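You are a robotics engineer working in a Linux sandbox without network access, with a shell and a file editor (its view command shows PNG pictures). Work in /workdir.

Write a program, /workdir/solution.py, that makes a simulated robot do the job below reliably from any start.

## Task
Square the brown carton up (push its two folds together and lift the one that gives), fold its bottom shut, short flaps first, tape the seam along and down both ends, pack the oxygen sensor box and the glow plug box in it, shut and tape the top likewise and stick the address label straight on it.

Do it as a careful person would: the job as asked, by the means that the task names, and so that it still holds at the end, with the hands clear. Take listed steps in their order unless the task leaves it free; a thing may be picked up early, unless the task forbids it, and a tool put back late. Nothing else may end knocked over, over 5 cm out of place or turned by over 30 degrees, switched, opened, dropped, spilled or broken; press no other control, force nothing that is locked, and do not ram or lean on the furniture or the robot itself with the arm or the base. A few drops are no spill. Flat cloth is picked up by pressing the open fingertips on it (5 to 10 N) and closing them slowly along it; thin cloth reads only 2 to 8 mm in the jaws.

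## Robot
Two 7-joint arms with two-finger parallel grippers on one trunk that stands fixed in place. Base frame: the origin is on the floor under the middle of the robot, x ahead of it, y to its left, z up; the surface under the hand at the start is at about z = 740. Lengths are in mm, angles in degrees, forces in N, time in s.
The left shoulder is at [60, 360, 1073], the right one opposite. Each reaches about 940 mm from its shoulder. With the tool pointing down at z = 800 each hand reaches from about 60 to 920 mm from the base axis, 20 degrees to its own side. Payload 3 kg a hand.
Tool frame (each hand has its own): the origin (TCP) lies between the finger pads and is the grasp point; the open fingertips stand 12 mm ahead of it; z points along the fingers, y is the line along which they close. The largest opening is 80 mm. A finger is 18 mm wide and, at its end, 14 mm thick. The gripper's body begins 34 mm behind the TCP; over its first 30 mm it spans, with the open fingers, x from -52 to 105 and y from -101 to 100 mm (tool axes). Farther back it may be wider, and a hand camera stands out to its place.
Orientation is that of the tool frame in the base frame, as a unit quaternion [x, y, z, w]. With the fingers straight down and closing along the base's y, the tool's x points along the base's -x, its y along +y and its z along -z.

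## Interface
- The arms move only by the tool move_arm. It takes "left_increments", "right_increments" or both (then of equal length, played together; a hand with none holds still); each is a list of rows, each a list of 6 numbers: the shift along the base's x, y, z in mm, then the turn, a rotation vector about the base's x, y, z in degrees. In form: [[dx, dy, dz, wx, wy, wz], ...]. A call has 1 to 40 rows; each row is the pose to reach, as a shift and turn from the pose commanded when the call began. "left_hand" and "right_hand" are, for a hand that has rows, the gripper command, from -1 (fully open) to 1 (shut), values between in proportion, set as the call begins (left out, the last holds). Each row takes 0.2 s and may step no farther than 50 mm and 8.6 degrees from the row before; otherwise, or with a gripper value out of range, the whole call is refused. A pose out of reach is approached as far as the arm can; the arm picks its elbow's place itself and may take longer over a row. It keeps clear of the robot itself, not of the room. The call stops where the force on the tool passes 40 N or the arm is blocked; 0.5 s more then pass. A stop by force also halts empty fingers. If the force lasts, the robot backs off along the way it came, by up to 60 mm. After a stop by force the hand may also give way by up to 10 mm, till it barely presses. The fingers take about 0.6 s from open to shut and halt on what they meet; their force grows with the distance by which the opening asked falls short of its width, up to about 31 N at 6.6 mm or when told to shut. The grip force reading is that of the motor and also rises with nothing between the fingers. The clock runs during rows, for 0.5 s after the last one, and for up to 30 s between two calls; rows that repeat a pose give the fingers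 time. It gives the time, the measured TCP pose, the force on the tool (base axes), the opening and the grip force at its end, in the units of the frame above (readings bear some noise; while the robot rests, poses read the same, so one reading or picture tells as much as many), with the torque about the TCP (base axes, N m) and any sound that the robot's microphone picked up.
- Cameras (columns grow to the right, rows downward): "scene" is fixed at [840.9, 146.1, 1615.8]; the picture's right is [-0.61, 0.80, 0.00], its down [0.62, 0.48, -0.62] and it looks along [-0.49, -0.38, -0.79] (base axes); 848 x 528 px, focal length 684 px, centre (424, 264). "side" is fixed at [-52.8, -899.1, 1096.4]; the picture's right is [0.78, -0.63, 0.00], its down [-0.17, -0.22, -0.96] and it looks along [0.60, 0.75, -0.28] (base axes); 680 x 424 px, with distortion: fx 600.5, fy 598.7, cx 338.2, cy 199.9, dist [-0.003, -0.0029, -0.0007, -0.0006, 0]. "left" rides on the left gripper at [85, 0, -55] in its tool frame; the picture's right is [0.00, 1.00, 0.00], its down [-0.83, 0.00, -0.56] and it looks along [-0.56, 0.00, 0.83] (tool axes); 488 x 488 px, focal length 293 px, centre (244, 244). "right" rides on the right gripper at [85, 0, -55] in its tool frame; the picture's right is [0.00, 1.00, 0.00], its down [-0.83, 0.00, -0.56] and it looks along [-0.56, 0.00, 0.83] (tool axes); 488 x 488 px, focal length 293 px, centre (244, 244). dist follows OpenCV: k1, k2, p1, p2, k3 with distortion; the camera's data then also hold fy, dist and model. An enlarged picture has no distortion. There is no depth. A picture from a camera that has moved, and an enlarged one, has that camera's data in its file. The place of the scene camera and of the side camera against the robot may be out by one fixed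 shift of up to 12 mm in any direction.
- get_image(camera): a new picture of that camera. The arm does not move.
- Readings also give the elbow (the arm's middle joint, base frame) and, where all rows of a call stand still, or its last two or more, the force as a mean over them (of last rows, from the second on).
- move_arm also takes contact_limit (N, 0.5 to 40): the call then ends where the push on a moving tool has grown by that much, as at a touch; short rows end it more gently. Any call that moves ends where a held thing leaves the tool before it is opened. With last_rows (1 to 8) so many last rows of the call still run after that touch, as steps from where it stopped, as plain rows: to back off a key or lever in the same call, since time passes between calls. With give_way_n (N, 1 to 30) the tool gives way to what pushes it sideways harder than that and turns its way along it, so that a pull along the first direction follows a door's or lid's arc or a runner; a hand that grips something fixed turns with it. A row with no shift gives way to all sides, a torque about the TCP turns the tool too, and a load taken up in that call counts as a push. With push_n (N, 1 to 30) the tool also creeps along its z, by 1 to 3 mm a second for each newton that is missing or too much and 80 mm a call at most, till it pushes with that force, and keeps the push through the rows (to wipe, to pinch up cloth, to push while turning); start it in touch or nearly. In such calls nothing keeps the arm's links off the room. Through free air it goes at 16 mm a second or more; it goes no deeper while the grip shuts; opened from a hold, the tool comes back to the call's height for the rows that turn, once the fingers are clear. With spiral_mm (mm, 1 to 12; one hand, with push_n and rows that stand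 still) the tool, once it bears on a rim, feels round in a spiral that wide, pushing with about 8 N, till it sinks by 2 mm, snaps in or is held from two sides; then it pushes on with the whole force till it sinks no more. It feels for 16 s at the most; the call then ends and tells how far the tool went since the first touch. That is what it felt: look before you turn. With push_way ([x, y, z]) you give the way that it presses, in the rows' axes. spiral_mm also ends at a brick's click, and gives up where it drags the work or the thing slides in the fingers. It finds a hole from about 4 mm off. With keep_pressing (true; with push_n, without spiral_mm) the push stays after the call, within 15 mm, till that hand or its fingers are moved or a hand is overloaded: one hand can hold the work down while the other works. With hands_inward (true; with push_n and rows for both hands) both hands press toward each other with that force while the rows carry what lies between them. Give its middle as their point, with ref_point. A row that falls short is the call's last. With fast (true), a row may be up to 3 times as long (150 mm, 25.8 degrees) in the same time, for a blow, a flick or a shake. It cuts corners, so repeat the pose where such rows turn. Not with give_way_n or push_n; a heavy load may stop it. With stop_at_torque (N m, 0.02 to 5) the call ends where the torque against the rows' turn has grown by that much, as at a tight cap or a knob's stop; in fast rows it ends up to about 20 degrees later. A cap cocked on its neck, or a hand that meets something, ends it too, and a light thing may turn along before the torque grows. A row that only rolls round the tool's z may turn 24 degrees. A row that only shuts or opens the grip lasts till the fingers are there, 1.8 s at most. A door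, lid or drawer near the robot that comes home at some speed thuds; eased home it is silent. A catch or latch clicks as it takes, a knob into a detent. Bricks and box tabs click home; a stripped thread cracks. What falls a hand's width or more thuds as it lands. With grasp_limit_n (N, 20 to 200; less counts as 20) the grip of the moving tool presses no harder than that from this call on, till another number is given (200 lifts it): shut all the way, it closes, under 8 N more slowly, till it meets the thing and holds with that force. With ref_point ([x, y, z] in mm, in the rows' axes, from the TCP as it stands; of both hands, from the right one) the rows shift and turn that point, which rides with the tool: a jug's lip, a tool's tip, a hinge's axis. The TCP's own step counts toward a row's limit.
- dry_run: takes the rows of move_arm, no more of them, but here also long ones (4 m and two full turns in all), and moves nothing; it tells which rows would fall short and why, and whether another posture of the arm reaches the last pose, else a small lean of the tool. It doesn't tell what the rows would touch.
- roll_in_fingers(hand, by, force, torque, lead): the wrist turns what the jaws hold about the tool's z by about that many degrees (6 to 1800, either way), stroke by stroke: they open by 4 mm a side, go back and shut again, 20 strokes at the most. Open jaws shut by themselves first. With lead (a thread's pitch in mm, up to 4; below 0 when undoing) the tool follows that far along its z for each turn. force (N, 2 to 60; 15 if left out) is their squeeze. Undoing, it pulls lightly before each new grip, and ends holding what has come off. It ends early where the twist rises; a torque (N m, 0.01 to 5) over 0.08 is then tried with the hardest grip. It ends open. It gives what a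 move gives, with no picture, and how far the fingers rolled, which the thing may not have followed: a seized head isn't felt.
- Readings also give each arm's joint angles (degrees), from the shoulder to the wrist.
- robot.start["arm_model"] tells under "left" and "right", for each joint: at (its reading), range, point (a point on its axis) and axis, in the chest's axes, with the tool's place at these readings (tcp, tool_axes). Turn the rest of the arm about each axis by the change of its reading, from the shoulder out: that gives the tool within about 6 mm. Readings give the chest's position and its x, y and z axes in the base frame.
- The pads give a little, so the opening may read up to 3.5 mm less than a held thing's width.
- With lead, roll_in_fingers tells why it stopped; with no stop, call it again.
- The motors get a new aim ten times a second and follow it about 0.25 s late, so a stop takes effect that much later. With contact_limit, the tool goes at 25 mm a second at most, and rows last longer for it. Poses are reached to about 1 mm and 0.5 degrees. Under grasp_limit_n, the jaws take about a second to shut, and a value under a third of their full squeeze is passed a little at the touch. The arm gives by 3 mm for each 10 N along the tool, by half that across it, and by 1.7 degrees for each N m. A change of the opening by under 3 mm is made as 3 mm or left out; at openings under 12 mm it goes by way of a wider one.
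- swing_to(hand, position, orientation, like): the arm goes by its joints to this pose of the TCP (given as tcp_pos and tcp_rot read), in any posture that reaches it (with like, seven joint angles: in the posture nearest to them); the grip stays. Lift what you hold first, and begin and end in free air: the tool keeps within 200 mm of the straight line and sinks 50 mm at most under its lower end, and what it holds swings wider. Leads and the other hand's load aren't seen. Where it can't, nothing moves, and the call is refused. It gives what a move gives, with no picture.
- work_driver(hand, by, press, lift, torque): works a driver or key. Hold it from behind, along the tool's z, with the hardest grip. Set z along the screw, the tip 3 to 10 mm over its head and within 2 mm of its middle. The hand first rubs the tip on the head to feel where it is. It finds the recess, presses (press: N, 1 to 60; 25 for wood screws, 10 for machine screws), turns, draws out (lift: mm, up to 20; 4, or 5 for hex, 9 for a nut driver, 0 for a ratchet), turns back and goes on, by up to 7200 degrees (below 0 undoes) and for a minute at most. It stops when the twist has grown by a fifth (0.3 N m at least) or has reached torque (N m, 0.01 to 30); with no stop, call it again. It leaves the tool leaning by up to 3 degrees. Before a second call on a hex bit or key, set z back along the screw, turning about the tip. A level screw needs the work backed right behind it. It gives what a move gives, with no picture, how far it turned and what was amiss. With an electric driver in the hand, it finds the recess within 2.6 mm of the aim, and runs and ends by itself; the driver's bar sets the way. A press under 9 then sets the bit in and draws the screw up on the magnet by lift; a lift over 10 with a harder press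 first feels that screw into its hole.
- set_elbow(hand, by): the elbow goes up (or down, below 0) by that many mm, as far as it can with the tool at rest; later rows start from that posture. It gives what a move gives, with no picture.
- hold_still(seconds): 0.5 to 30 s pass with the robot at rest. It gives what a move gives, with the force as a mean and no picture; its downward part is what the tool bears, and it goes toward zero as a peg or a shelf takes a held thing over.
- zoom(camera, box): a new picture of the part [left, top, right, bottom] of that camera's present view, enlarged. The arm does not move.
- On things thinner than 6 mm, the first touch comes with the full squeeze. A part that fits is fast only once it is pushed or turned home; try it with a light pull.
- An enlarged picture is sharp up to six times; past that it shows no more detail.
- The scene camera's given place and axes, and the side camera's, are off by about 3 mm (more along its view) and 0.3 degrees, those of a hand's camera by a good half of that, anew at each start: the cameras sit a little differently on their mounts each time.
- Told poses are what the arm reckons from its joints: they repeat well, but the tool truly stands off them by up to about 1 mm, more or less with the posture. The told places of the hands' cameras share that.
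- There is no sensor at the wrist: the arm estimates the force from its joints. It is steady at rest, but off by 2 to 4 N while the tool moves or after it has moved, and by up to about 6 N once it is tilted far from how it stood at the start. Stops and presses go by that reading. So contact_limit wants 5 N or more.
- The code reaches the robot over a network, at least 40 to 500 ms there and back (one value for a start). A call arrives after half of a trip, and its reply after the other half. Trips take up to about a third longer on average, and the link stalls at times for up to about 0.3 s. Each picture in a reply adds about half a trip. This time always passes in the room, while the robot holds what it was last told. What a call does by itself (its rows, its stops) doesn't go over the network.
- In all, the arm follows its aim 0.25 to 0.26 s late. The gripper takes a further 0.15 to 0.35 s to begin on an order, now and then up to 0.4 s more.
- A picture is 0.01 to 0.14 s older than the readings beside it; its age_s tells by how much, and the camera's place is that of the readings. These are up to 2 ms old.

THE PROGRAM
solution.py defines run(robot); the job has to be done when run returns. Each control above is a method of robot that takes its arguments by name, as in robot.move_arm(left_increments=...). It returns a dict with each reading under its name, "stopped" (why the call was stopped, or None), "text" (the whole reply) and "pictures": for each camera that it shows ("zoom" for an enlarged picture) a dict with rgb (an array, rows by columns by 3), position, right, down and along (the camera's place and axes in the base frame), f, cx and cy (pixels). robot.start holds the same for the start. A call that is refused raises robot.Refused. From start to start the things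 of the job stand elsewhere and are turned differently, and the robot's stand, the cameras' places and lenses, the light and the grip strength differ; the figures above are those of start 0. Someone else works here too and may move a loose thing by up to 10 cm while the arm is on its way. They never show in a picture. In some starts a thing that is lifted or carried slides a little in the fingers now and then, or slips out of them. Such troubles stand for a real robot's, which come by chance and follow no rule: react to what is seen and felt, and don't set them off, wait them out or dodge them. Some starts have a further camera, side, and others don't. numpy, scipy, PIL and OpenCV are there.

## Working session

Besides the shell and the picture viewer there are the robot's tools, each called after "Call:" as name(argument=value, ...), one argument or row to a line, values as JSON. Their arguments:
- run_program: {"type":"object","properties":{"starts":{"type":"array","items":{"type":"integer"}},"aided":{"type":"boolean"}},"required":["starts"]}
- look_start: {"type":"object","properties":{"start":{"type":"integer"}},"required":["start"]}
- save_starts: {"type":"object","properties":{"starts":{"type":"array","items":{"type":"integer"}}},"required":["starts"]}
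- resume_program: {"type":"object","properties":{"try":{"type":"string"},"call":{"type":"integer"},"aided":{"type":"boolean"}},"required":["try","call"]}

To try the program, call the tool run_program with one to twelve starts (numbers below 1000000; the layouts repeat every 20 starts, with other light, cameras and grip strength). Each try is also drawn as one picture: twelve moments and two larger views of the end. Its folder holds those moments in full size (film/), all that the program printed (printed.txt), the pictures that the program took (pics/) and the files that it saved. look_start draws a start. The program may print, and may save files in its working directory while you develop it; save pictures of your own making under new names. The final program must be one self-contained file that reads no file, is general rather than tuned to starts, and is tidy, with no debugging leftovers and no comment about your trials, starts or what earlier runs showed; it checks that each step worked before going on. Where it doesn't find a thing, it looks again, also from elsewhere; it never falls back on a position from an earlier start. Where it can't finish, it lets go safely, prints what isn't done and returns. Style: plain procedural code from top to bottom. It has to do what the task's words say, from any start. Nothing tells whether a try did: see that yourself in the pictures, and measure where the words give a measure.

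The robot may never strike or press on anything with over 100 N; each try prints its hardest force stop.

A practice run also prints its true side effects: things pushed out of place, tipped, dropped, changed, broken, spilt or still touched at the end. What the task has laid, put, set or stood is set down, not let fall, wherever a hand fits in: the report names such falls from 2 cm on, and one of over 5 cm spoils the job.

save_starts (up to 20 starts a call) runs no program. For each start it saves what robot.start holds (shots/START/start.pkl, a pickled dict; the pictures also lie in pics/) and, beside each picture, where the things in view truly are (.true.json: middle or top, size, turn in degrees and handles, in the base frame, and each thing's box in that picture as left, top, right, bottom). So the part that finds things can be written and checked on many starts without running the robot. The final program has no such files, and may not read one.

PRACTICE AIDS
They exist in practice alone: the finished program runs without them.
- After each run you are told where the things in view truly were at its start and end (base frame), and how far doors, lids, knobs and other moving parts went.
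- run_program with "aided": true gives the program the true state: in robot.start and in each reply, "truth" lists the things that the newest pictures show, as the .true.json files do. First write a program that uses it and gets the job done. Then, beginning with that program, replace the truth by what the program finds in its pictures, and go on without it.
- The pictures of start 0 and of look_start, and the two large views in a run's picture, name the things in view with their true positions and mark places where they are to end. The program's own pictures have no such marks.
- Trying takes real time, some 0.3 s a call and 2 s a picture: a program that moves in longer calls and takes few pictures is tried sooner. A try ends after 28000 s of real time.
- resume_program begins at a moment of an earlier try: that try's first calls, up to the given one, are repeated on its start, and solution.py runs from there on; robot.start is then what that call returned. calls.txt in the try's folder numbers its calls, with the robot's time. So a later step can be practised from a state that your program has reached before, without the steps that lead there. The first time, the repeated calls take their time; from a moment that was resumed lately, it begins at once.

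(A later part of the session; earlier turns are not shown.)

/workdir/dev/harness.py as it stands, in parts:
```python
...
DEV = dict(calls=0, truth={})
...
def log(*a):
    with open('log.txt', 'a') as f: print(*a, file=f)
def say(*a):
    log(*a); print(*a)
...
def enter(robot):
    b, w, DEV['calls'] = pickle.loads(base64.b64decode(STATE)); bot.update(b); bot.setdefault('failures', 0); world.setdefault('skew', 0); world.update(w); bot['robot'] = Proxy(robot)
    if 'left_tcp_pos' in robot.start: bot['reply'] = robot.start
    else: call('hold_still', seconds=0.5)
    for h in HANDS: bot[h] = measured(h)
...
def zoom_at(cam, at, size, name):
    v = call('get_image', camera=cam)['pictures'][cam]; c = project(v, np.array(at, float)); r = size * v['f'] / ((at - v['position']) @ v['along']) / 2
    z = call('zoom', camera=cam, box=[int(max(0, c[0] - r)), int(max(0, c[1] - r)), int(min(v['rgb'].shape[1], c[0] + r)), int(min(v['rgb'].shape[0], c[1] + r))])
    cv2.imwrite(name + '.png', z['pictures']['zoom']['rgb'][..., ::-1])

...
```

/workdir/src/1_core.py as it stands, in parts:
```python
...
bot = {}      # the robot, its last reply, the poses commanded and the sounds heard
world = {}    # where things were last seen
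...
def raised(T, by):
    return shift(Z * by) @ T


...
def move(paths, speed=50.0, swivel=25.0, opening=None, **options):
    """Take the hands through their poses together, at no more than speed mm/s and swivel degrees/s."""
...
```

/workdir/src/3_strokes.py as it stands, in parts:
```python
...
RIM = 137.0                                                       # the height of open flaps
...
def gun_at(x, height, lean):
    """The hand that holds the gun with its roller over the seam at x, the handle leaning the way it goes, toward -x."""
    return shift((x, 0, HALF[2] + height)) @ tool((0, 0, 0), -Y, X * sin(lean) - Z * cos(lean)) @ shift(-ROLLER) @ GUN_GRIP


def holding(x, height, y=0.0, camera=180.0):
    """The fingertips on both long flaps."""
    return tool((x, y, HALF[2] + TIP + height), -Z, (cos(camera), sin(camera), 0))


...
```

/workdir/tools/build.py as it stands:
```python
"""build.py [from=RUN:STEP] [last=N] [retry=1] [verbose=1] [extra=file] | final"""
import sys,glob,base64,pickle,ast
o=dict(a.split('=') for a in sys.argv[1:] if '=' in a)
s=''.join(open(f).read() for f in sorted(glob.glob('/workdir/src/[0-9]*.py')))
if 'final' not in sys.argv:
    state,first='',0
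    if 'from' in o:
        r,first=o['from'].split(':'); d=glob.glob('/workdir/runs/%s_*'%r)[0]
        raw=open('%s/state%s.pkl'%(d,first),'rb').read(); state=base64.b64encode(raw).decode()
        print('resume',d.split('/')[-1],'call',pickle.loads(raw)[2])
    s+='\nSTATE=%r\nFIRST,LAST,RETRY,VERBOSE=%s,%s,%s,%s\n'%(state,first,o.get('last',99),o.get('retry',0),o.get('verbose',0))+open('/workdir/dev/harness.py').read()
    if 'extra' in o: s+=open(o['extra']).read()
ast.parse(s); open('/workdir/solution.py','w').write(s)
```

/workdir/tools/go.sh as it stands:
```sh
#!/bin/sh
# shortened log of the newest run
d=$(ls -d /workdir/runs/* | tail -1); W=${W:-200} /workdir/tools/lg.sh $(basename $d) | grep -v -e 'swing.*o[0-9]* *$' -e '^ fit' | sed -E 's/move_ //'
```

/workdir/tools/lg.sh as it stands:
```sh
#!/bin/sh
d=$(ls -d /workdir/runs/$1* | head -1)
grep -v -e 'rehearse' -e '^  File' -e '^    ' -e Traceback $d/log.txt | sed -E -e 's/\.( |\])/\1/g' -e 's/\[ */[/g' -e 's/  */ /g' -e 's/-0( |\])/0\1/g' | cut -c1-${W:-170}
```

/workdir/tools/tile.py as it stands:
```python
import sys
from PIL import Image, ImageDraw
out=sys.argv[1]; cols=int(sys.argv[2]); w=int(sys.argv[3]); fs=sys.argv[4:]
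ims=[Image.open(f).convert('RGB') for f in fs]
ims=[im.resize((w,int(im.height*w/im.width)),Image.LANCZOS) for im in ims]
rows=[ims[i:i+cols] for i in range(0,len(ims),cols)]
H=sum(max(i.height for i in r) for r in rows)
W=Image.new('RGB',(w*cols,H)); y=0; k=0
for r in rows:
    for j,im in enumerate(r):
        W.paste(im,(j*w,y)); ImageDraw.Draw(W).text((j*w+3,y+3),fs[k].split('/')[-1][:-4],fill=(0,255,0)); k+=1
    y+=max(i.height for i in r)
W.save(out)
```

View /workdir/runs/069_start5/film.png

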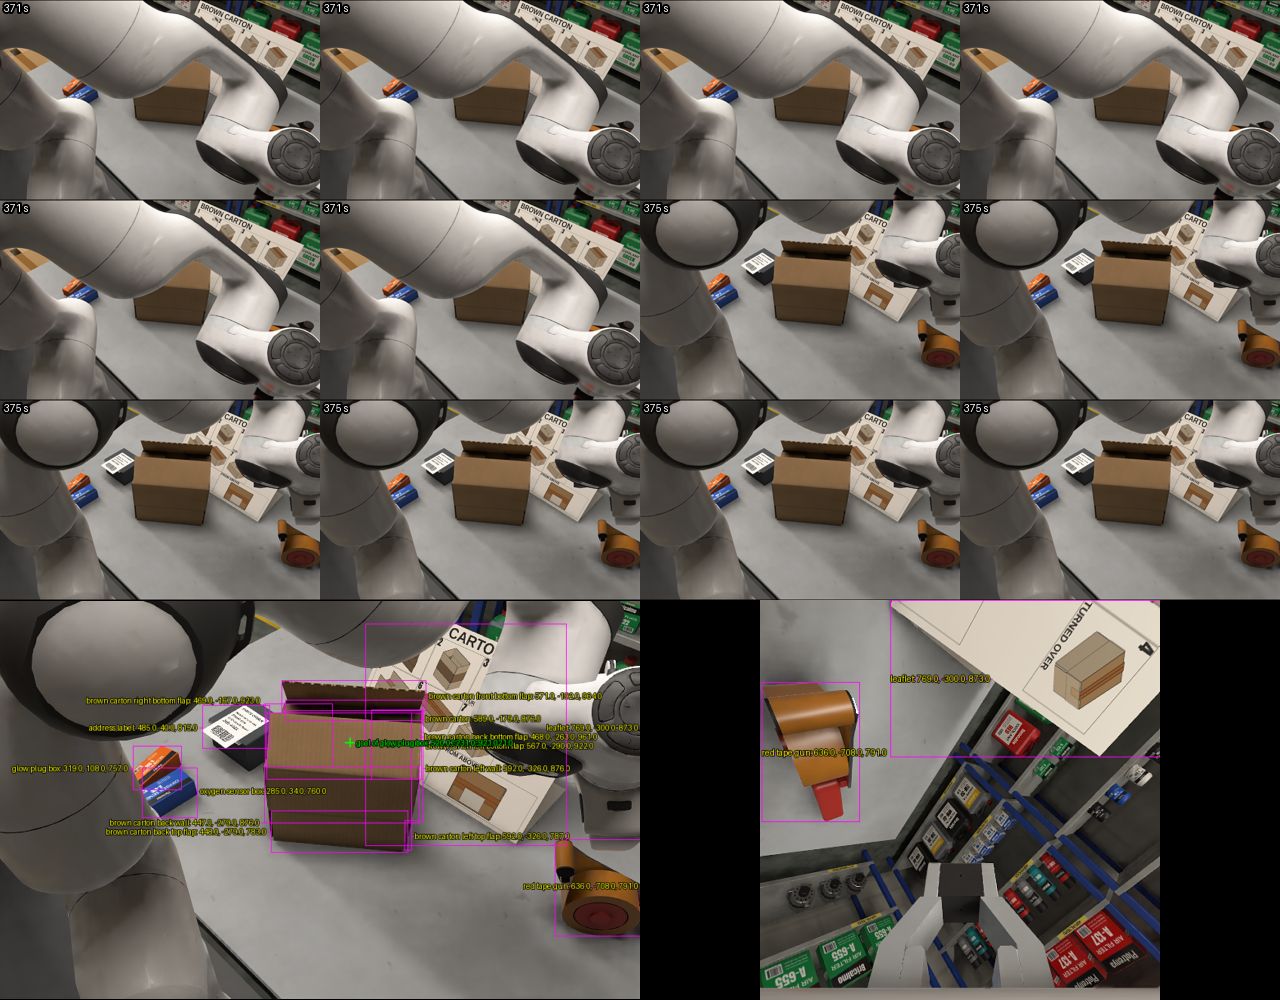

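Call:
resume_program(
  try="066_start5",
  call=162,
  aided=true,
)

```text
start 5: the program ran to its end; ended at 466 s after 53 calls; force stops 0; side effects: order gun is still touched; picture: runs/070_start5/film.png
truly, at the start (base frame, mm): brown carton middle [447.0, -182.0, 742.0], turned -97.0 degrees; oxygen sensor box middle [285.0, 34.0, 760.0], turned 179.0 degrees; brown carton inside top [402.0, -176.0, 828.0], turned -97.0 degrees; glow plug box middle [319.0, 108.0, 757.0], turned -166.0 degrees; address label middle [485.0, 40.0, 815.0], turned -90.0 degrees; label feeder middle [511.0, 40.0, 777.0], turned -90.0 degrees; brown carton back top flap middle [519.0, -362.0, 752.0], turned to 0.0 degrees (shut 90.0, open 0.0); brown carton back wall middle [425.0, -350.0, 752.0], turned to 178.0 degrees (shut 90.0, open 0.0); brown carton right top flap middle [510.0, -396.0, 745.0], turned to -0.0 degrees (shut 90.0, open 0.0); brown carton right wall middle [421.0, -385.0, 745.0], turned to 2.0 degrees (shut 90.0, open 0.0); brown carton back bottom flap middle [332.0, -338.0, 752.0], turned to 0.0 degrees (shut 90.0, open 0.0); leaflet middle [769.0, -300.0, 873.0], turned -90.0 degrees; brown carton front top flap middle [540.0, -193.0, 742.0], turned to 0.0 degrees (shut 90.0, open 0.0); brown carton right bottom flap middle [332.0, -374.0, 745.0], turned to -0.0 degrees (shut 90.0, open 0.0); brown carton left top flap middle [540.0, -158.0, 749.0], turned to 0.0 degrees (shut 90.0, open 0.0); brown carton left wall middle [451.0, -147.0, 749.0], turned to 2.0 degrees (shut 90.0, open 0.0)
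truly, at the end (base frame, mm): brown carton middle [587.0, -178.0, 876.0], turned 128.0 degrees; oxygen sensor box middle [285.0, 34.0, 760.0], turned 179.0 degrees; brown carton inside top [518.0, -232.0, 921.0], turned 128.0 degrees; glow plug box middle [319.0, 108.0, 757.0], turned -166.0 degrees; address label middle [485.0, 40.0, 815.0], turned -90.0 degrees; red tape gun middle [345.0, 2.0, 1039.0], turned -53.0 degrees; brown carton right wall middle [441.0, -133.0, 876.0], turned to 87.7 degrees (shut 90.0, open 0.0); brown carton right bottom flap middle [467.0, -168.0, 923.0], turned to 90.7 degrees (shut 90.0, open 0.0); brown carton right top flap middle [442.0, -133.0, 787.0], turned to -0.0 degrees (shut 90.0, open 0.0); label feeder middle [511.0, 40.0, 777.0], turned -90.0 degrees; brown carton back bottom flap middle [480.0, -253.0, 927.0], turned to 90.3 degrees (shut 90.0, open 0.0); brown carton front bottom flap middle [553.0, -205.0, 927.0], turned to 90.3 degrees (shut 90.0, open 0.0); brown carton back wall middle [446.0, -280.0, 876.0], turned to 92.3 degrees (shut 90.0, open 0.0); brown carton left bottom flap middle [566.0, -290.0, 922.0], turned to 91.9 degrees (shut 90.0, open 0.0); brown carton back top flap middle [447.0, -279.0, 783.0], turned to 1.5 degrees (shut 90.0, open 0.0); brown carton front top flap middle [586.0, -179.0, 783.0], turned to 0.7 degrees (shut 90.0, open 0.0)
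truly, parts that move: brown carton back top flap turns from 90 (shut) to 0 (open) degrees: 0 at the start, 0 to 2.2 on the way, 1.5 at the end; brown carton back wall turns from 90 (shut) to 0 (open) degrees: 178 at the start, 92.3 to 178 on the way, 92.3 at the end; brown carton right top flap turns from 90 (shut) to 0 (open) degrees: -0 at the start, -0 to -0 on the way, -0 at the end; brown carton right wall turns from 90 (shut) to 0 (open) degrees: 2 at the start, 2 to 87.7 on the way, 87.7 at the end; brown carton back bottom flap turns from 90 (shut) to 0 (open) degrees: 0 at the start, 0 to 90.3 on the way, 90.3 at the end; brown carton front top flap turns from 90 (shut) to 0 (open) degrees: 0 at the start, 0 to 0.7 on the way, 0.7 at the end; brown carton right bottom flap turns from 90 (shut) to 0 (open) degrees: -0 at the start, -0 to 90.7 on the way, 90.7 at the end; brown carton left top flap turns from 90 (shut) to 0 (open) degrees: 0 at the start, 0 to 0 on the way, 0 at the end
```

```bash
cd /workdir; W=260 tools/go.sh | sed -E 's/ o[0-9.]+ / /g; s/lbf=9. //; s/rbf=9.//' | awk '/felt/ || /heard/ || /FAIL/ || NR>32' | cut -c1-200; d=$(ls -d runs/* | tail -1); python3 tools/tile.py out/t.png 3 500 $d/a.png $d/b.png $d/c.png
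```

```text
felt [-13 0 0]
 #182 L[460 -148 941] F[-1 1 11] R[654 -409 1090] F[1 -2 -5] ['heard: rip, rip, rip'] [-0.1 -0.1 0 ] | [518 -231 921] 128.0 tNone bbf=90 btf=2 fbf=90 lw=88 
felt [0 0 -3]
 #189 L[460 -148 941] F[0 0 10] R[576 -307 1112] F[1 -2 5] ['heard: rip, rip'] [0.1 0.3 -0.1] 
 #191 L[343 139 1171] F[-1 -1 1] R[485 -186 1111] F[0 -3 6] ['heard: rip, rip, rip, rip'] [0.1 0.4 0.2] | [516 -229 923] 128.0 tNone bbf=90 btf=2 fbf=90 lw=88 
 #193 L[508 -213 961] F[-1 0 1] R[344 1 1035] F[0 -1 -2] [0 0.4 -0.1] gap34 
 #194 L[508 -213 941] F[-3 0 9] R[344 1 1035] F[-1 -1 -2] [0 0.4 -0.1] gap35 
 #195 L[508 -213 941] F[-3 -1 8] R[345 0 1036] F[-2 -1 -3] [-0.1 0.3 -0.1] gap33 
 #196 L[508 -213 941] F[-3 -1 8] R[347 -2 1036] F[-2 -2 -2] [0 0.3 -0.1] gap31 
 #197 L[508 -213 941] F[-3 -1 8] R[348 -4 1035] F[0 0 -3] [-0.1 0.3 -0.3] gap28 
 #198 L[508 -213 941] F[-3 -1 8] R[349 -6 1036] F[-1 2 -2] [0 0.4 -0.5] gap26 
 #199 L[509 -213 941] F[-2 -3 7] R[350 -6 1035] F[-3 2 -4] [0.3 0.3 -0.2] gap26 | [518 -232 921] 128.0 tNone bbf=90 btf=2 fbf=90 lw=88 
 #200 L[509 -214 941] F[0 -4 7] R[351 -8 1036] F[-3 2 -4] ['heard: rip'] [0.4 0.5 -0.2] gap24 
 #201 L[509 -214 941] F[0 -4 7] R[352 -9 1036] F[-4 3 -4] [0.4 0.4 -0.2] gap24 | [519 -232 921] 128.0 tNone bbf=90 btf=2 fbf=90 lw=88 
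 #202 L[509 -214 941] F[0 -4 7] R[353 -11 1035] F[-3 3 -3] [0.4 0.6 -0.2] gap21 
 #203 L[509 -214 941] F[0 -5 7] R[354 -12 1035] F[-4 5 -4] [0.4 0.4 -0.3] gap20 
 #204 L[509 -214 941] F[0 -5 7] R[355 -13 1035] F[-4 5 -3] [0.4 0.5 -0.4] gap18 
 #205 L[509 -214 941] F[0 -5 7] R[355 -14 1036] F[-5 5 -3] [0.4 0.4 -0.4] gap18 | [519 -233 921] 128.0 tNone bbf=90 btf=2 fbf=90 lw=88 
felt [8 0 0]
 #206 L[509 -214 941] F[0 -5 7] R[356 -14 993] F[-4 1 -3] ['heard: rip, rip'] [0.3 0.7 -0.1] gap15 
 #207 L[509 -214 941] F[0 -3 6] R[319 34 1004] F[0 -1 -3] [-0.1 0.3 -0.1] | [519 -232 921] 128.0 tNone bbf=90 btf=2 fbf=90 lw=88 
 #208 L[508 -212 1073] F[-1 -1 0] R[319 34 1045] F[0 1 -5] [-0.1 0 -0.4] | [518 -232 921] 128.0 tNone bbf=90 btf=2 fbf=90 lw=88 
 #211 swing L[483 513 1206] F[-2 0 1] R[319 34 1045] F[-1 -1 -3] [-0.2 0.1 -0.1] 
```

View /workdir/out/t.png

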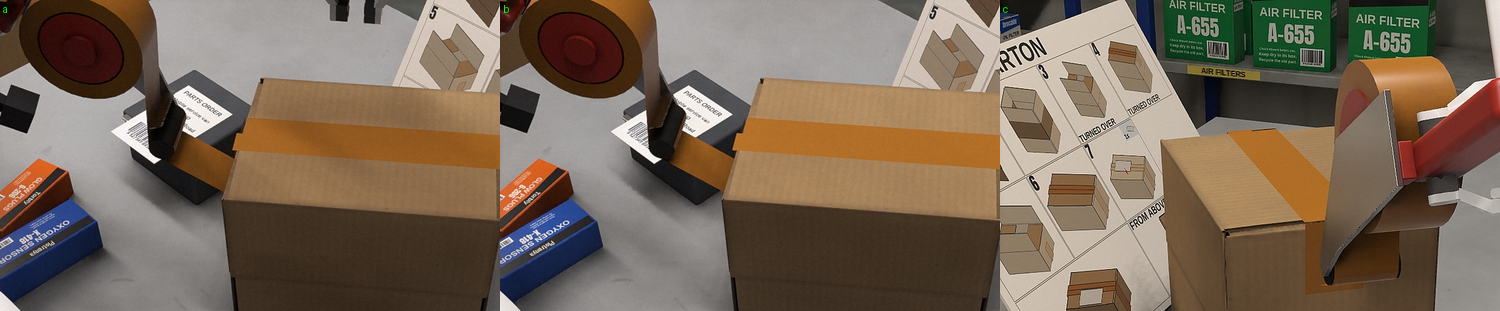

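```bash
cd /workdir; grep -l snap runs/*/printed.txt runs/*/log.txt 2>/dev/null; for f in $(grep -l snap runs/*/printed.txt runs/*/log.txt 2>/dev/null); do echo == $f; grep -B2 snap $f | cut -c1-230 | head -8; done; python3 - <<'E'
import cv2,numpy as np
a=cv2.imread('/workdir/runs/070_start5/a.png');c=cv2.imread('/workdir/runs/070_start5/c.png');print(a.shape,c.shape)
a=cv2.resize(a[100:380,150:450],None,fx=2,fy=2,interpolation=cv2.INTER_CUBIC); c=cv2.resize(c[100:410,380:680],(542,560),interpolation=cv2.INTER_CUBIC)
cv2.imwrite('/workdir/out/t.png',np.clip(np.hstack([a,c])*1.5,0,255))
E
```

```text
runs/039_start4/printed.txt
runs/065_start5/log.txt
== runs/039_start4/printed.txt
(-105, 11, -8) Fr t-0.9 z-0.3 o 22.0 Fl t-1.7 z11.8 [[530.0, -110.0, 1167.0]] [911.0, 1234.0] [][90.3, 90.3] [355.0, -185.0, 876.0]
(-90, 11, -6) Fr t-2.5 z-0.4 o 22.0 Fl t-1.2 z11.7 [[516.0, -127.0, 1169.0]] [914.0, 1235.0] [][90.3, 90.3] [355.0, -185.0, 876.0]
(-75, 10, -4) Fr t-1.8 z3.4 o 22.0 Fl t-1.4 z12.1 [[501.0, -145.0, 1171.0]] [918.0, 1235.0] ['heard: snap, rip'][90.3, 90.3] [355.0, -185.0, 876.0]
== runs/065_start5/log.txt
  #182 move_ L[ 597. -201.  966.] F[-3.  3. -2.] o14 R[ 414. -278. 1126.] F[ 2. -5. -5.] o22  [ 0.  -0.1 -0.2] gap-16 
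  #183 move_ L[ 596. -202.  941.] F[-2. -1.  8.] o14 R[ 413. -276. 1126.] F[ 1. -3. -7.] o22  [ 0.3  0.1 -0. ] gap-4 
  #184 move_ L[ 596. -202.  941.] F[-1. -2.  8.] o14 R[ 250. -341. 1040.] F[ 5. -3. -1.] o29 ['the right upper arm leant on something, up to 19 N', 'heard: snap'] [0.2 0.8 0.1]  
(528, 848, 3) (423, 680, 3)[ WARN:0@0.053] global loadsave.cpp:1063 imwrite_ Unsupported depth image for selected encoder is fallbacked to CV_8U.
```

View /workdir/out/t.png

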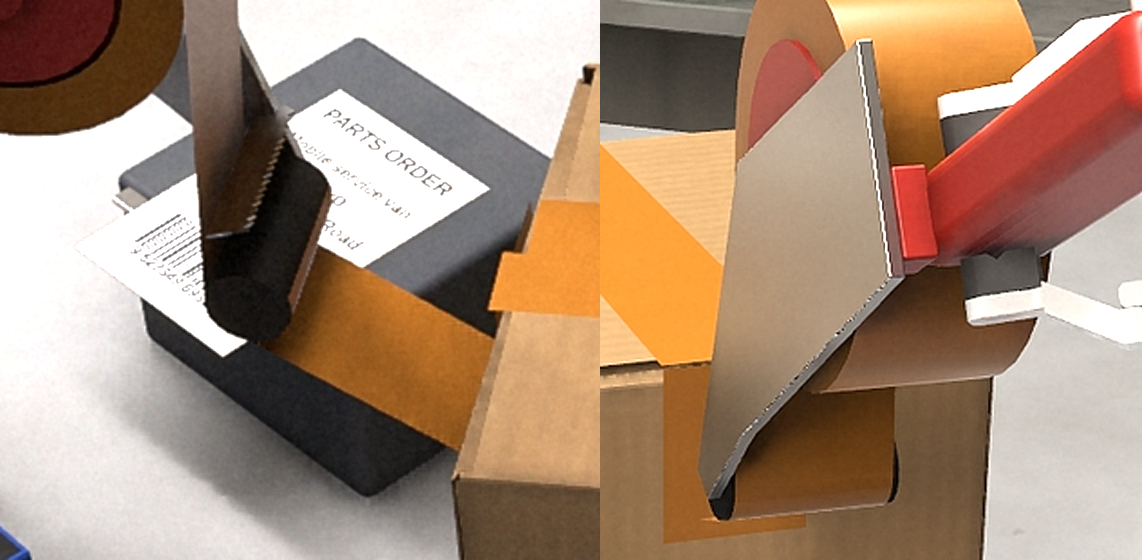

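```bash
cd /workdir; cat > dev/x1.py <<'E'
def run(robot):
    enter(robot); DEV['calls'] = 206
    try:
        f = raised(world['carton'], RIM)
        def gun(*keys, **o): move({'right': [f @ gun_at(*k) for k in keys]}, **o); log('   gun', keys[-1])
        def hold(*keys, **o): move({'left': [f @ holding(*k) for k in keys]}, **o)
        gun((-132, -55, 62), speed=15)
        hold((-20, 20, 0, 90), (-20, 20, 0, 10), speed=60); hold((-20, -4.5, 0, 10), speed=25)
        for k in ((-130, -55, 56), (-130, -55, 50), (-130, -55, 46), (-130, -55, 42), (-131, -55, 38), (-132, -55, 34), (-134, -55, 30), (-136, -55, 26)):
            gun(k, speed=30)
            if 'snap' in bot['heard']: break
        zoom_at('scene', (f @ [-124, 0, 30, 1])[:3], 200, 'a')
        for x in (-160, -200, -240, -280):
            gun((x, -40, 45), speed=40)
        zoom_at('scene', (f @ [-124, 0, 30, 1])[:3], 300, 'b')
        zoom_at('side', (f @ [-124, 0, 30, 1])[:3], 200, 'c')
    except Exception as e:
        say('FAILED', repr(e)); log(traceback.format_exc())
E
python3 tools/build.py from=070:7 verbose=2 extra=dev/x1.py
```

```text
resume 070_start5 call 208
```

Call:
resume_program(
  try="070_start5",
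  call=206,
  aided=true,
)

```text
start 5: the program ran to its end; ended at 468 s after 7 calls; force stops 0; side effects: order carton back bottom is still touched; order carton front bottom is still touched; order gun is still touched; picture: runs/071_start5/film.png
truly, at the start (base frame, mm): brown carton middle [447.0, -182.0, 742.0], turned -97.0 degrees; oxygen sensor box middle [285.0, 34.0, 760.0], turned 179.0 degrees; brown carton inside top [402.0, -176.0, 828.0], turned -97.0 degrees; glow plug box middle [319.0, 108.0, 757.0], turned -166.0 degrees; address label middle [485.0, 40.0, 815.0], turned -90.0 degrees; label feeder middle [511.0, 40.0, 777.0], turned -90.0 degrees; brown carton back top flap middle [519.0, -362.0, 752.0], turned to 0.0 degrees (shut 90.0, open 0.0); brown carton back wall middle [425.0, -350.0, 752.0], turned to 178.0 degrees (shut 90.0, open 0.0); brown carton right top flap middle [510.0, -396.0, 745.0], turned to -0.0 degrees (shut 90.0, open 0.0); brown carton right wall middle [421.0, -385.0, 745.0], turned to 2.0 degrees (shut 90.0, open 0.0); brown carton back bottom flap middle [332.0, -338.0, 752.0], turned to 0.0 degrees (shut 90.0, open 0.0); leaflet middle [769.0, -300.0, 873.0], turned -90.0 degrees; brown carton front top flap middle [540.0, -193.0, 742.0], turned to 0.0 degrees (shut 90.0, open 0.0); brown carton right bottom flap middle [332.0, -374.0, 745.0], turned to -0.0 degrees (shut 90.0, open 0.0); brown carton left top flap middle [540.0, -158.0, 749.0], turned to 0.0 degrees (shut 90.0, open 0.0); brown carton left wall middle [451.0, -147.0, 749.0], turned to 2.0 degrees (shut 90.0, open 0.0)
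truly, at the end (base frame, mm): brown carton middle [589.0, -181.0, 876.0], turned 128.0 degrees; oxygen sensor box middle [285.0, 34.0, 760.0], turned 179.0 degrees; brown carton inside top [520.0, -234.0, 921.0], turned 128.0 degrees; glow plug box middle [319.0, 108.0, 757.0], turned -166.0 degrees; address label middle [485.0, 40.0, 815.0], turned -90.0 degrees; brown carton front bottom flap middle [555.0, -207.0, 927.0], turned to 90.3 degrees (shut 90.0, open 0.0); brown carton back bottom flap middle [482.0, -256.0, 927.0], turned to 90.3 degrees (shut 90.0, open 0.0); brown carton right bottom flap middle [469.0, -170.0, 923.0], turned to 90.7 degrees (shut 90.0, open 0.0); red tape gun middle [406.0, -77.0, 1011.0], turned -52.0 degrees; brown carton left bottom flap middle [568.0, -293.0, 922.0], turned to 91.9 degrees (shut 90.0, open 0.0); brown carton back wall middle [448.0, -282.0, 876.0], turned to 92.3 degrees (shut 90.0, open 0.0); brown carton right wall middle [443.0, -136.0, 876.0], turned to 87.7 degrees (shut 90.0, open 0.0); brown carton left wall middle [593.0, -328.0, 876.0], turned to 87.7 degrees (shut 90.0, open 0.0); brown carton front top flap middle [588.0, -181.0, 783.0], turned to 0.8 degrees (shut 90.0, open 0.0); brown carton back top flap middle [449.0, -282.0, 783.0], turned to 1.5 degrees (shut 90.0, open 0.0); brown carton right top flap middle [443.0, -135.0, 787.0], turned to -0.0 degrees (shut 90.0, open 0.0)
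truly, parts that move: brown carton back top flap turns from 90 (shut) to 0 (open) degrees: 0 at the start, 0 to 1.7 on the way, 1.5 at the end; brown carton back wall turns from 90 (shut) to 0 (open) degrees: 178 at the start, 92.3 to 178 on the way, 92.3 at the end; brown carton right top flap turns from 90 (shut) to 0 (open) degrees: -0 at the start, -0 to -0 on the way, -0 at the end; brown carton right wall turns from 90 (shut) to 0 (open) degrees: 2 at the start, 2 to 87.7 on the way, 87.7 at the end; brown carton back bottom flap turns from 90 (shut) to 0 (open) degrees: 0 at the start, 0 to 90.3 on the way, 90.3 at the end; brown carton front top flap turns from 90 (shut) to 0 (open) degrees: 0 at the start, 0 to 1 on the way, 0.8 at the end; brown carton right bottom flap turns from 90 (shut) to 0 (open) degrees: -0 at the start, -0 to 90.7 on the way, 90.7 at the end; brown carton left top flap turns from 90 (shut) to 0 (open) degrees: 0 at the start, 0 to 0 on the way, 0 at the end
FAILED Trouble('a pose was out of reach')
```

```bash
cd /workdir; W=260 tools/go.sh | sed -E 's/lbf=9. //; s/rbf=9.//' | cut -c1-170; d=$(ls -d runs/* | tail -1); python3 tools/tile.py out/t.png 3 500 $d/a.png $d/b.png $d/c.png
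```

```text
 #207 L[509 -214 941] F[0 -5 7] o13 R[354 -11 990] F[-1 -2 -4] o23.1 [0 0.4 0 ] gap20 | [519 -233 921] 128.0 tNone bbf=90 btf=2 fbf=90 lw=88 
 gun (-132, -55, 62)
 #208 L[507 -211 958] F[-1 -1 1] o14 R[354 -11 990] F[0 -1 -4] o23.1 [-0.1 0.3 -0.1] | [520 -233 921] 128.0 tNone bbf=90 fbf=90 lw=88 
 #209 L[508 -212 941] F[-5 4 15] o14 R[353 -11 989] F[0 -1 -5] o23.1 [-0.1 0.2 -0.1] | [520 -234 921] 128.0 tNone bbf=90 fbf=90 lw=88 
 #210 L[508 -212 941] F[-4 4 15] o14 R[362 -22 1003] F[-1 0 -3] o23.1 [0 0.2 -0.1] 
 gun (-130, -55, 56)
 #211 L[508 -212 941] F[-4 4 15] o14 R[371 -34 1017] F[-1 0 -5] o23.1 [-0.1 0.2 -0.3] | [520 -234 921] 128.0 tNone bbf=90 btf=2 fbf=90 lw=88 
 gun (-130, -55, 50)
 #212 L[508 -212 941] F[-4 4 16] o14 R[377 -42 1024] F[-1 0 -5] o23.1 [0 0.2 -0.2] gap31 
 gun (-130, -55, 46)
 #213 L[508 -212 941] F[-4 4 15] o14 R[381 -47 1028] F[-1 0 -5] o23.1 ['right hand out of reach, approached as far as the arm can: row 3 (row 3: the arm would meet the ot
FAILED Trouble('a pose was out of reach')
<run_path>.Trouble: a pose was out of reach
Traceback (most recent call last):
  File "/workdir/tools/tile.py", line 4, in <module>
    ims=[Image.open(f).convert('RGB') for f in fs]
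         ~~~~~~~~~~^^^
FileNotFoundError: [Errno 2] No such file or directory: 'runs/071_start5/a.png'
```

```bash
cd /workdir && wc -l src/*.py dev/*.py && cat src/1_core.py
```

```text
   161 src/1_core.py
   223 src/2_arms.py
   257 src/3_strokes.py
   328 src/4_vision.py
   291 src/5_steps.py
     1 dev/armdata.py
    21 dev/body.py
    21 dev/common.py
    17 dev/e1.py
    28 dev/e10.py
    14 dev/e11.py
    43 dev/e12.py
    13 dev/e13.py
    18 dev/e14.py
    28 dev/e15.py
    28 dev/e16.py
     9 dev/e17.py
    15 dev/e18.py
    26 dev/e19.py
    26 dev/e2.py
    17 dev/e20.py
    17 dev/e21.py
    19 dev/e22.py
    21 dev/e23.py
    13 dev/e3.py
    21 dev/e4.py
    17 dev/e5.py
    24 dev/e6.py
    22 dev/e7.py
    27 dev/e8.py
    10 dev/e9.py
    14 dev/flap.py
     7 dev/flip.py
    17 dev/gun.py
    87 dev/harness.py
   110 dev/kin.py
   198 dev/lib.py
     3 dev/off.py
    24 dev/sq.py
     9 dev/x.py
    18 dev/x1.py
    19 dev/x_collect.py
  2282 total
"""Erect, tape, pack, shut and label a carton with two arms.

Poses are 4 x 4 matrices in the base frame (mm). Each two-handed stroke is laid out in the
carton's own frame; a model of the arms then picks the place on the table where it fits.
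"""
import itertools

import cv2
import numpy as np
from scipy.optimize import minimize
from scipy.spatial.transform import Rotation

X, Y, Z = np.eye(3)
HANDS = ('left', 'right')
SIDE = {'left': 1, 'right': -1}
TABLE = 740.0
GIVE = 0.28       # mm by which an arm yields to each newton

bot = {}      # the robot, its last reply, the poses commanded and the sounds heard
world = {}    # where things were last seen


class Trouble(Exception):
    """A step did not go as it should."""


# ------------------------------------------------------------------ geometry
def sin(degrees):
    return np.sin(np.radians(degrees))


def cos(degrees):
    return np.cos(np.radians(degrees))


def unit(v):
    return np.asarray(v, float) / np.linalg.norm(v)


def shift(v):
    T = np.eye(4)
    T[:3, 3] = v
    return T


def turn(axis, degrees):
    T = np.eye(4)
    T[:3, :3] = Rotation.from_rotvec(np.radians(degrees) * np.asarray(axis, float)).as_matrix()
    return T


def place(x, y, azimuth, height=0.0):
    return shift((x, y, TABLE + height)) @ turn(Z, azimuth)


def tool(at, fingers, camera):
    """The tool pose at a point, with the fingers one way and the camera's side toward another."""
    T = shift(at)
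    T[:3, 2] = unit(fingers)
    T[:3, 1] = unit(np.cross(fingers, camera))
    T[:3, 0] = np.cross(T[:3, 1], T[:3, 2])
    return T


def raised(T, by):
    return shift(Z * by) @ T


def azimuth(T):
    return np.degrees(np.arctan2(T[..., 1, 0], T[..., 0, 0]))


def apply(T, points):
    return points @ np.swapaxes(T[..., :3, :3], -1, -2) + T[..., None, :3, 3]


def twist(a, b):
    """The turn from pose a to pose b, as a rotation vector in degrees."""
    return np.degrees(Rotation.from_matrix(b[..., :3, :3] @ np.swapaxes(a[..., :3, :3], -1, -2)).as_rotvec())


def blend(a, b, part):
    T = np.array(a)
    T[..., :3, :3] = Rotation.from_rotvec(np.radians(twist(a, b)) * part).as_matrix() @ a[..., :3, :3]
    T[..., :3, 3] += (b[..., :3, 3] - a[..., :3, 3]) * part
    return T


def filled(path, step, swivel):
    """The path with poses put in between; each of its entries is a stack of poses."""
    rows = [path[0]]
    for a, b in zip(path, path[1:]):
        way = np.linalg.norm(b[..., :3, 3] - a[..., :3, 3], axis=-1).max()
        count = int(np.ceil(max(1, way / step, np.linalg.norm(twist(a, b), axis=-1).max() / swivel)))
        rows += [blend(a, b, k / count) for k in range(1, count + 1)]
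    return rows


# ------------------------------------------------------------------ moving
def call(control, **arguments):
    reply = getattr(bot['robot'], control)(**arguments)
    if 'left_tcp_pos' in reply:
        bot['reply'] = reply
    for line in reply.get('text', '').splitlines():
        if line.startswith('heard:'):
            bot['heard'] += line[6:].replace(',', ' ').split()
    return reply


def reading(hand, name):
    return np.array(bot['reply'][hand + '_' + name], float)


def measured(hand):
    T = shift(reading(hand, 'tcp_pos'))
    T[:3, :3] = Rotation.from_quat(reading(hand, 'tcp_rot')).as_matrix()
    return T


def move(paths, speed=50.0, swivel=25.0, opening=None, **options):
    """Take the hands through their poses together, at no more than speed mm/s and swivel degrees/s."""
    hands = list(paths)
    keys = np.stack([[bot[h], *np.reshape(paths[h], (-1, 4, 4))] for h in hands], axis=1)
    rows = filled(keys, speed / 5, swivel / 5)[1:]
    size = min(40, int(850 / swivel))
    for first in range(0, len(rows), size):
        part = np.array(rows[first:first + size])
        for i, h in enumerate(hands):
            options[h + '_increments'] = np.hstack([part[:, i, :3, 3] - bot[h][:3, 3], twist(bot[h], part[:, i])]).round(3).tolist()
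            if opening is not None:
                options[h + '_hand'] = 1 - opening / 40
        reply = call('move_arm', **options)
        short = 'out of reach' in reply['text']
        for i, h in enumerate(hands):
            bot[h] = measured(h) if reply['stopped'] or short or 'push_n' in options else part[-1, i]
            if 'push_n' in options and not reply['stopped']:
                bot[h][:3, 3] += np.array(options.get('push_way', bot[h][:3, 2])) * options['push_n'] * GIVE
        if reply['stopped'] and 'as much as was asked' in reply['stopped']:
            return True
        if reply['stopped'] or short:
            raise Trouble(reply['stopped'] or 'a pose was out of reach')
    return False


def stroke(frame, paths, rows=slice(None), **options):
    """Play some of the poses of a stroke that is laid out in a frame."""
    return move({h: frame @ np.array(p)[rows] for h, p in paths.items()}, **options)


def feel_way(frame, paths, rows, limit=12, **options):
    """Play poses where nothing should be in the way."""
    if stroke(frame, paths, rows, contact_limit=limit, **options):
        raise Trouble('a hand met something in its way')


def nudge(hands, way, **options):
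    return move({h: shift(way) @ bot[h] for h in hands}, **options)


def jaws(hands, opening, **options):
    move({h: [bot[h]] * 4 for h in hands}, opening=opening, **options)
```

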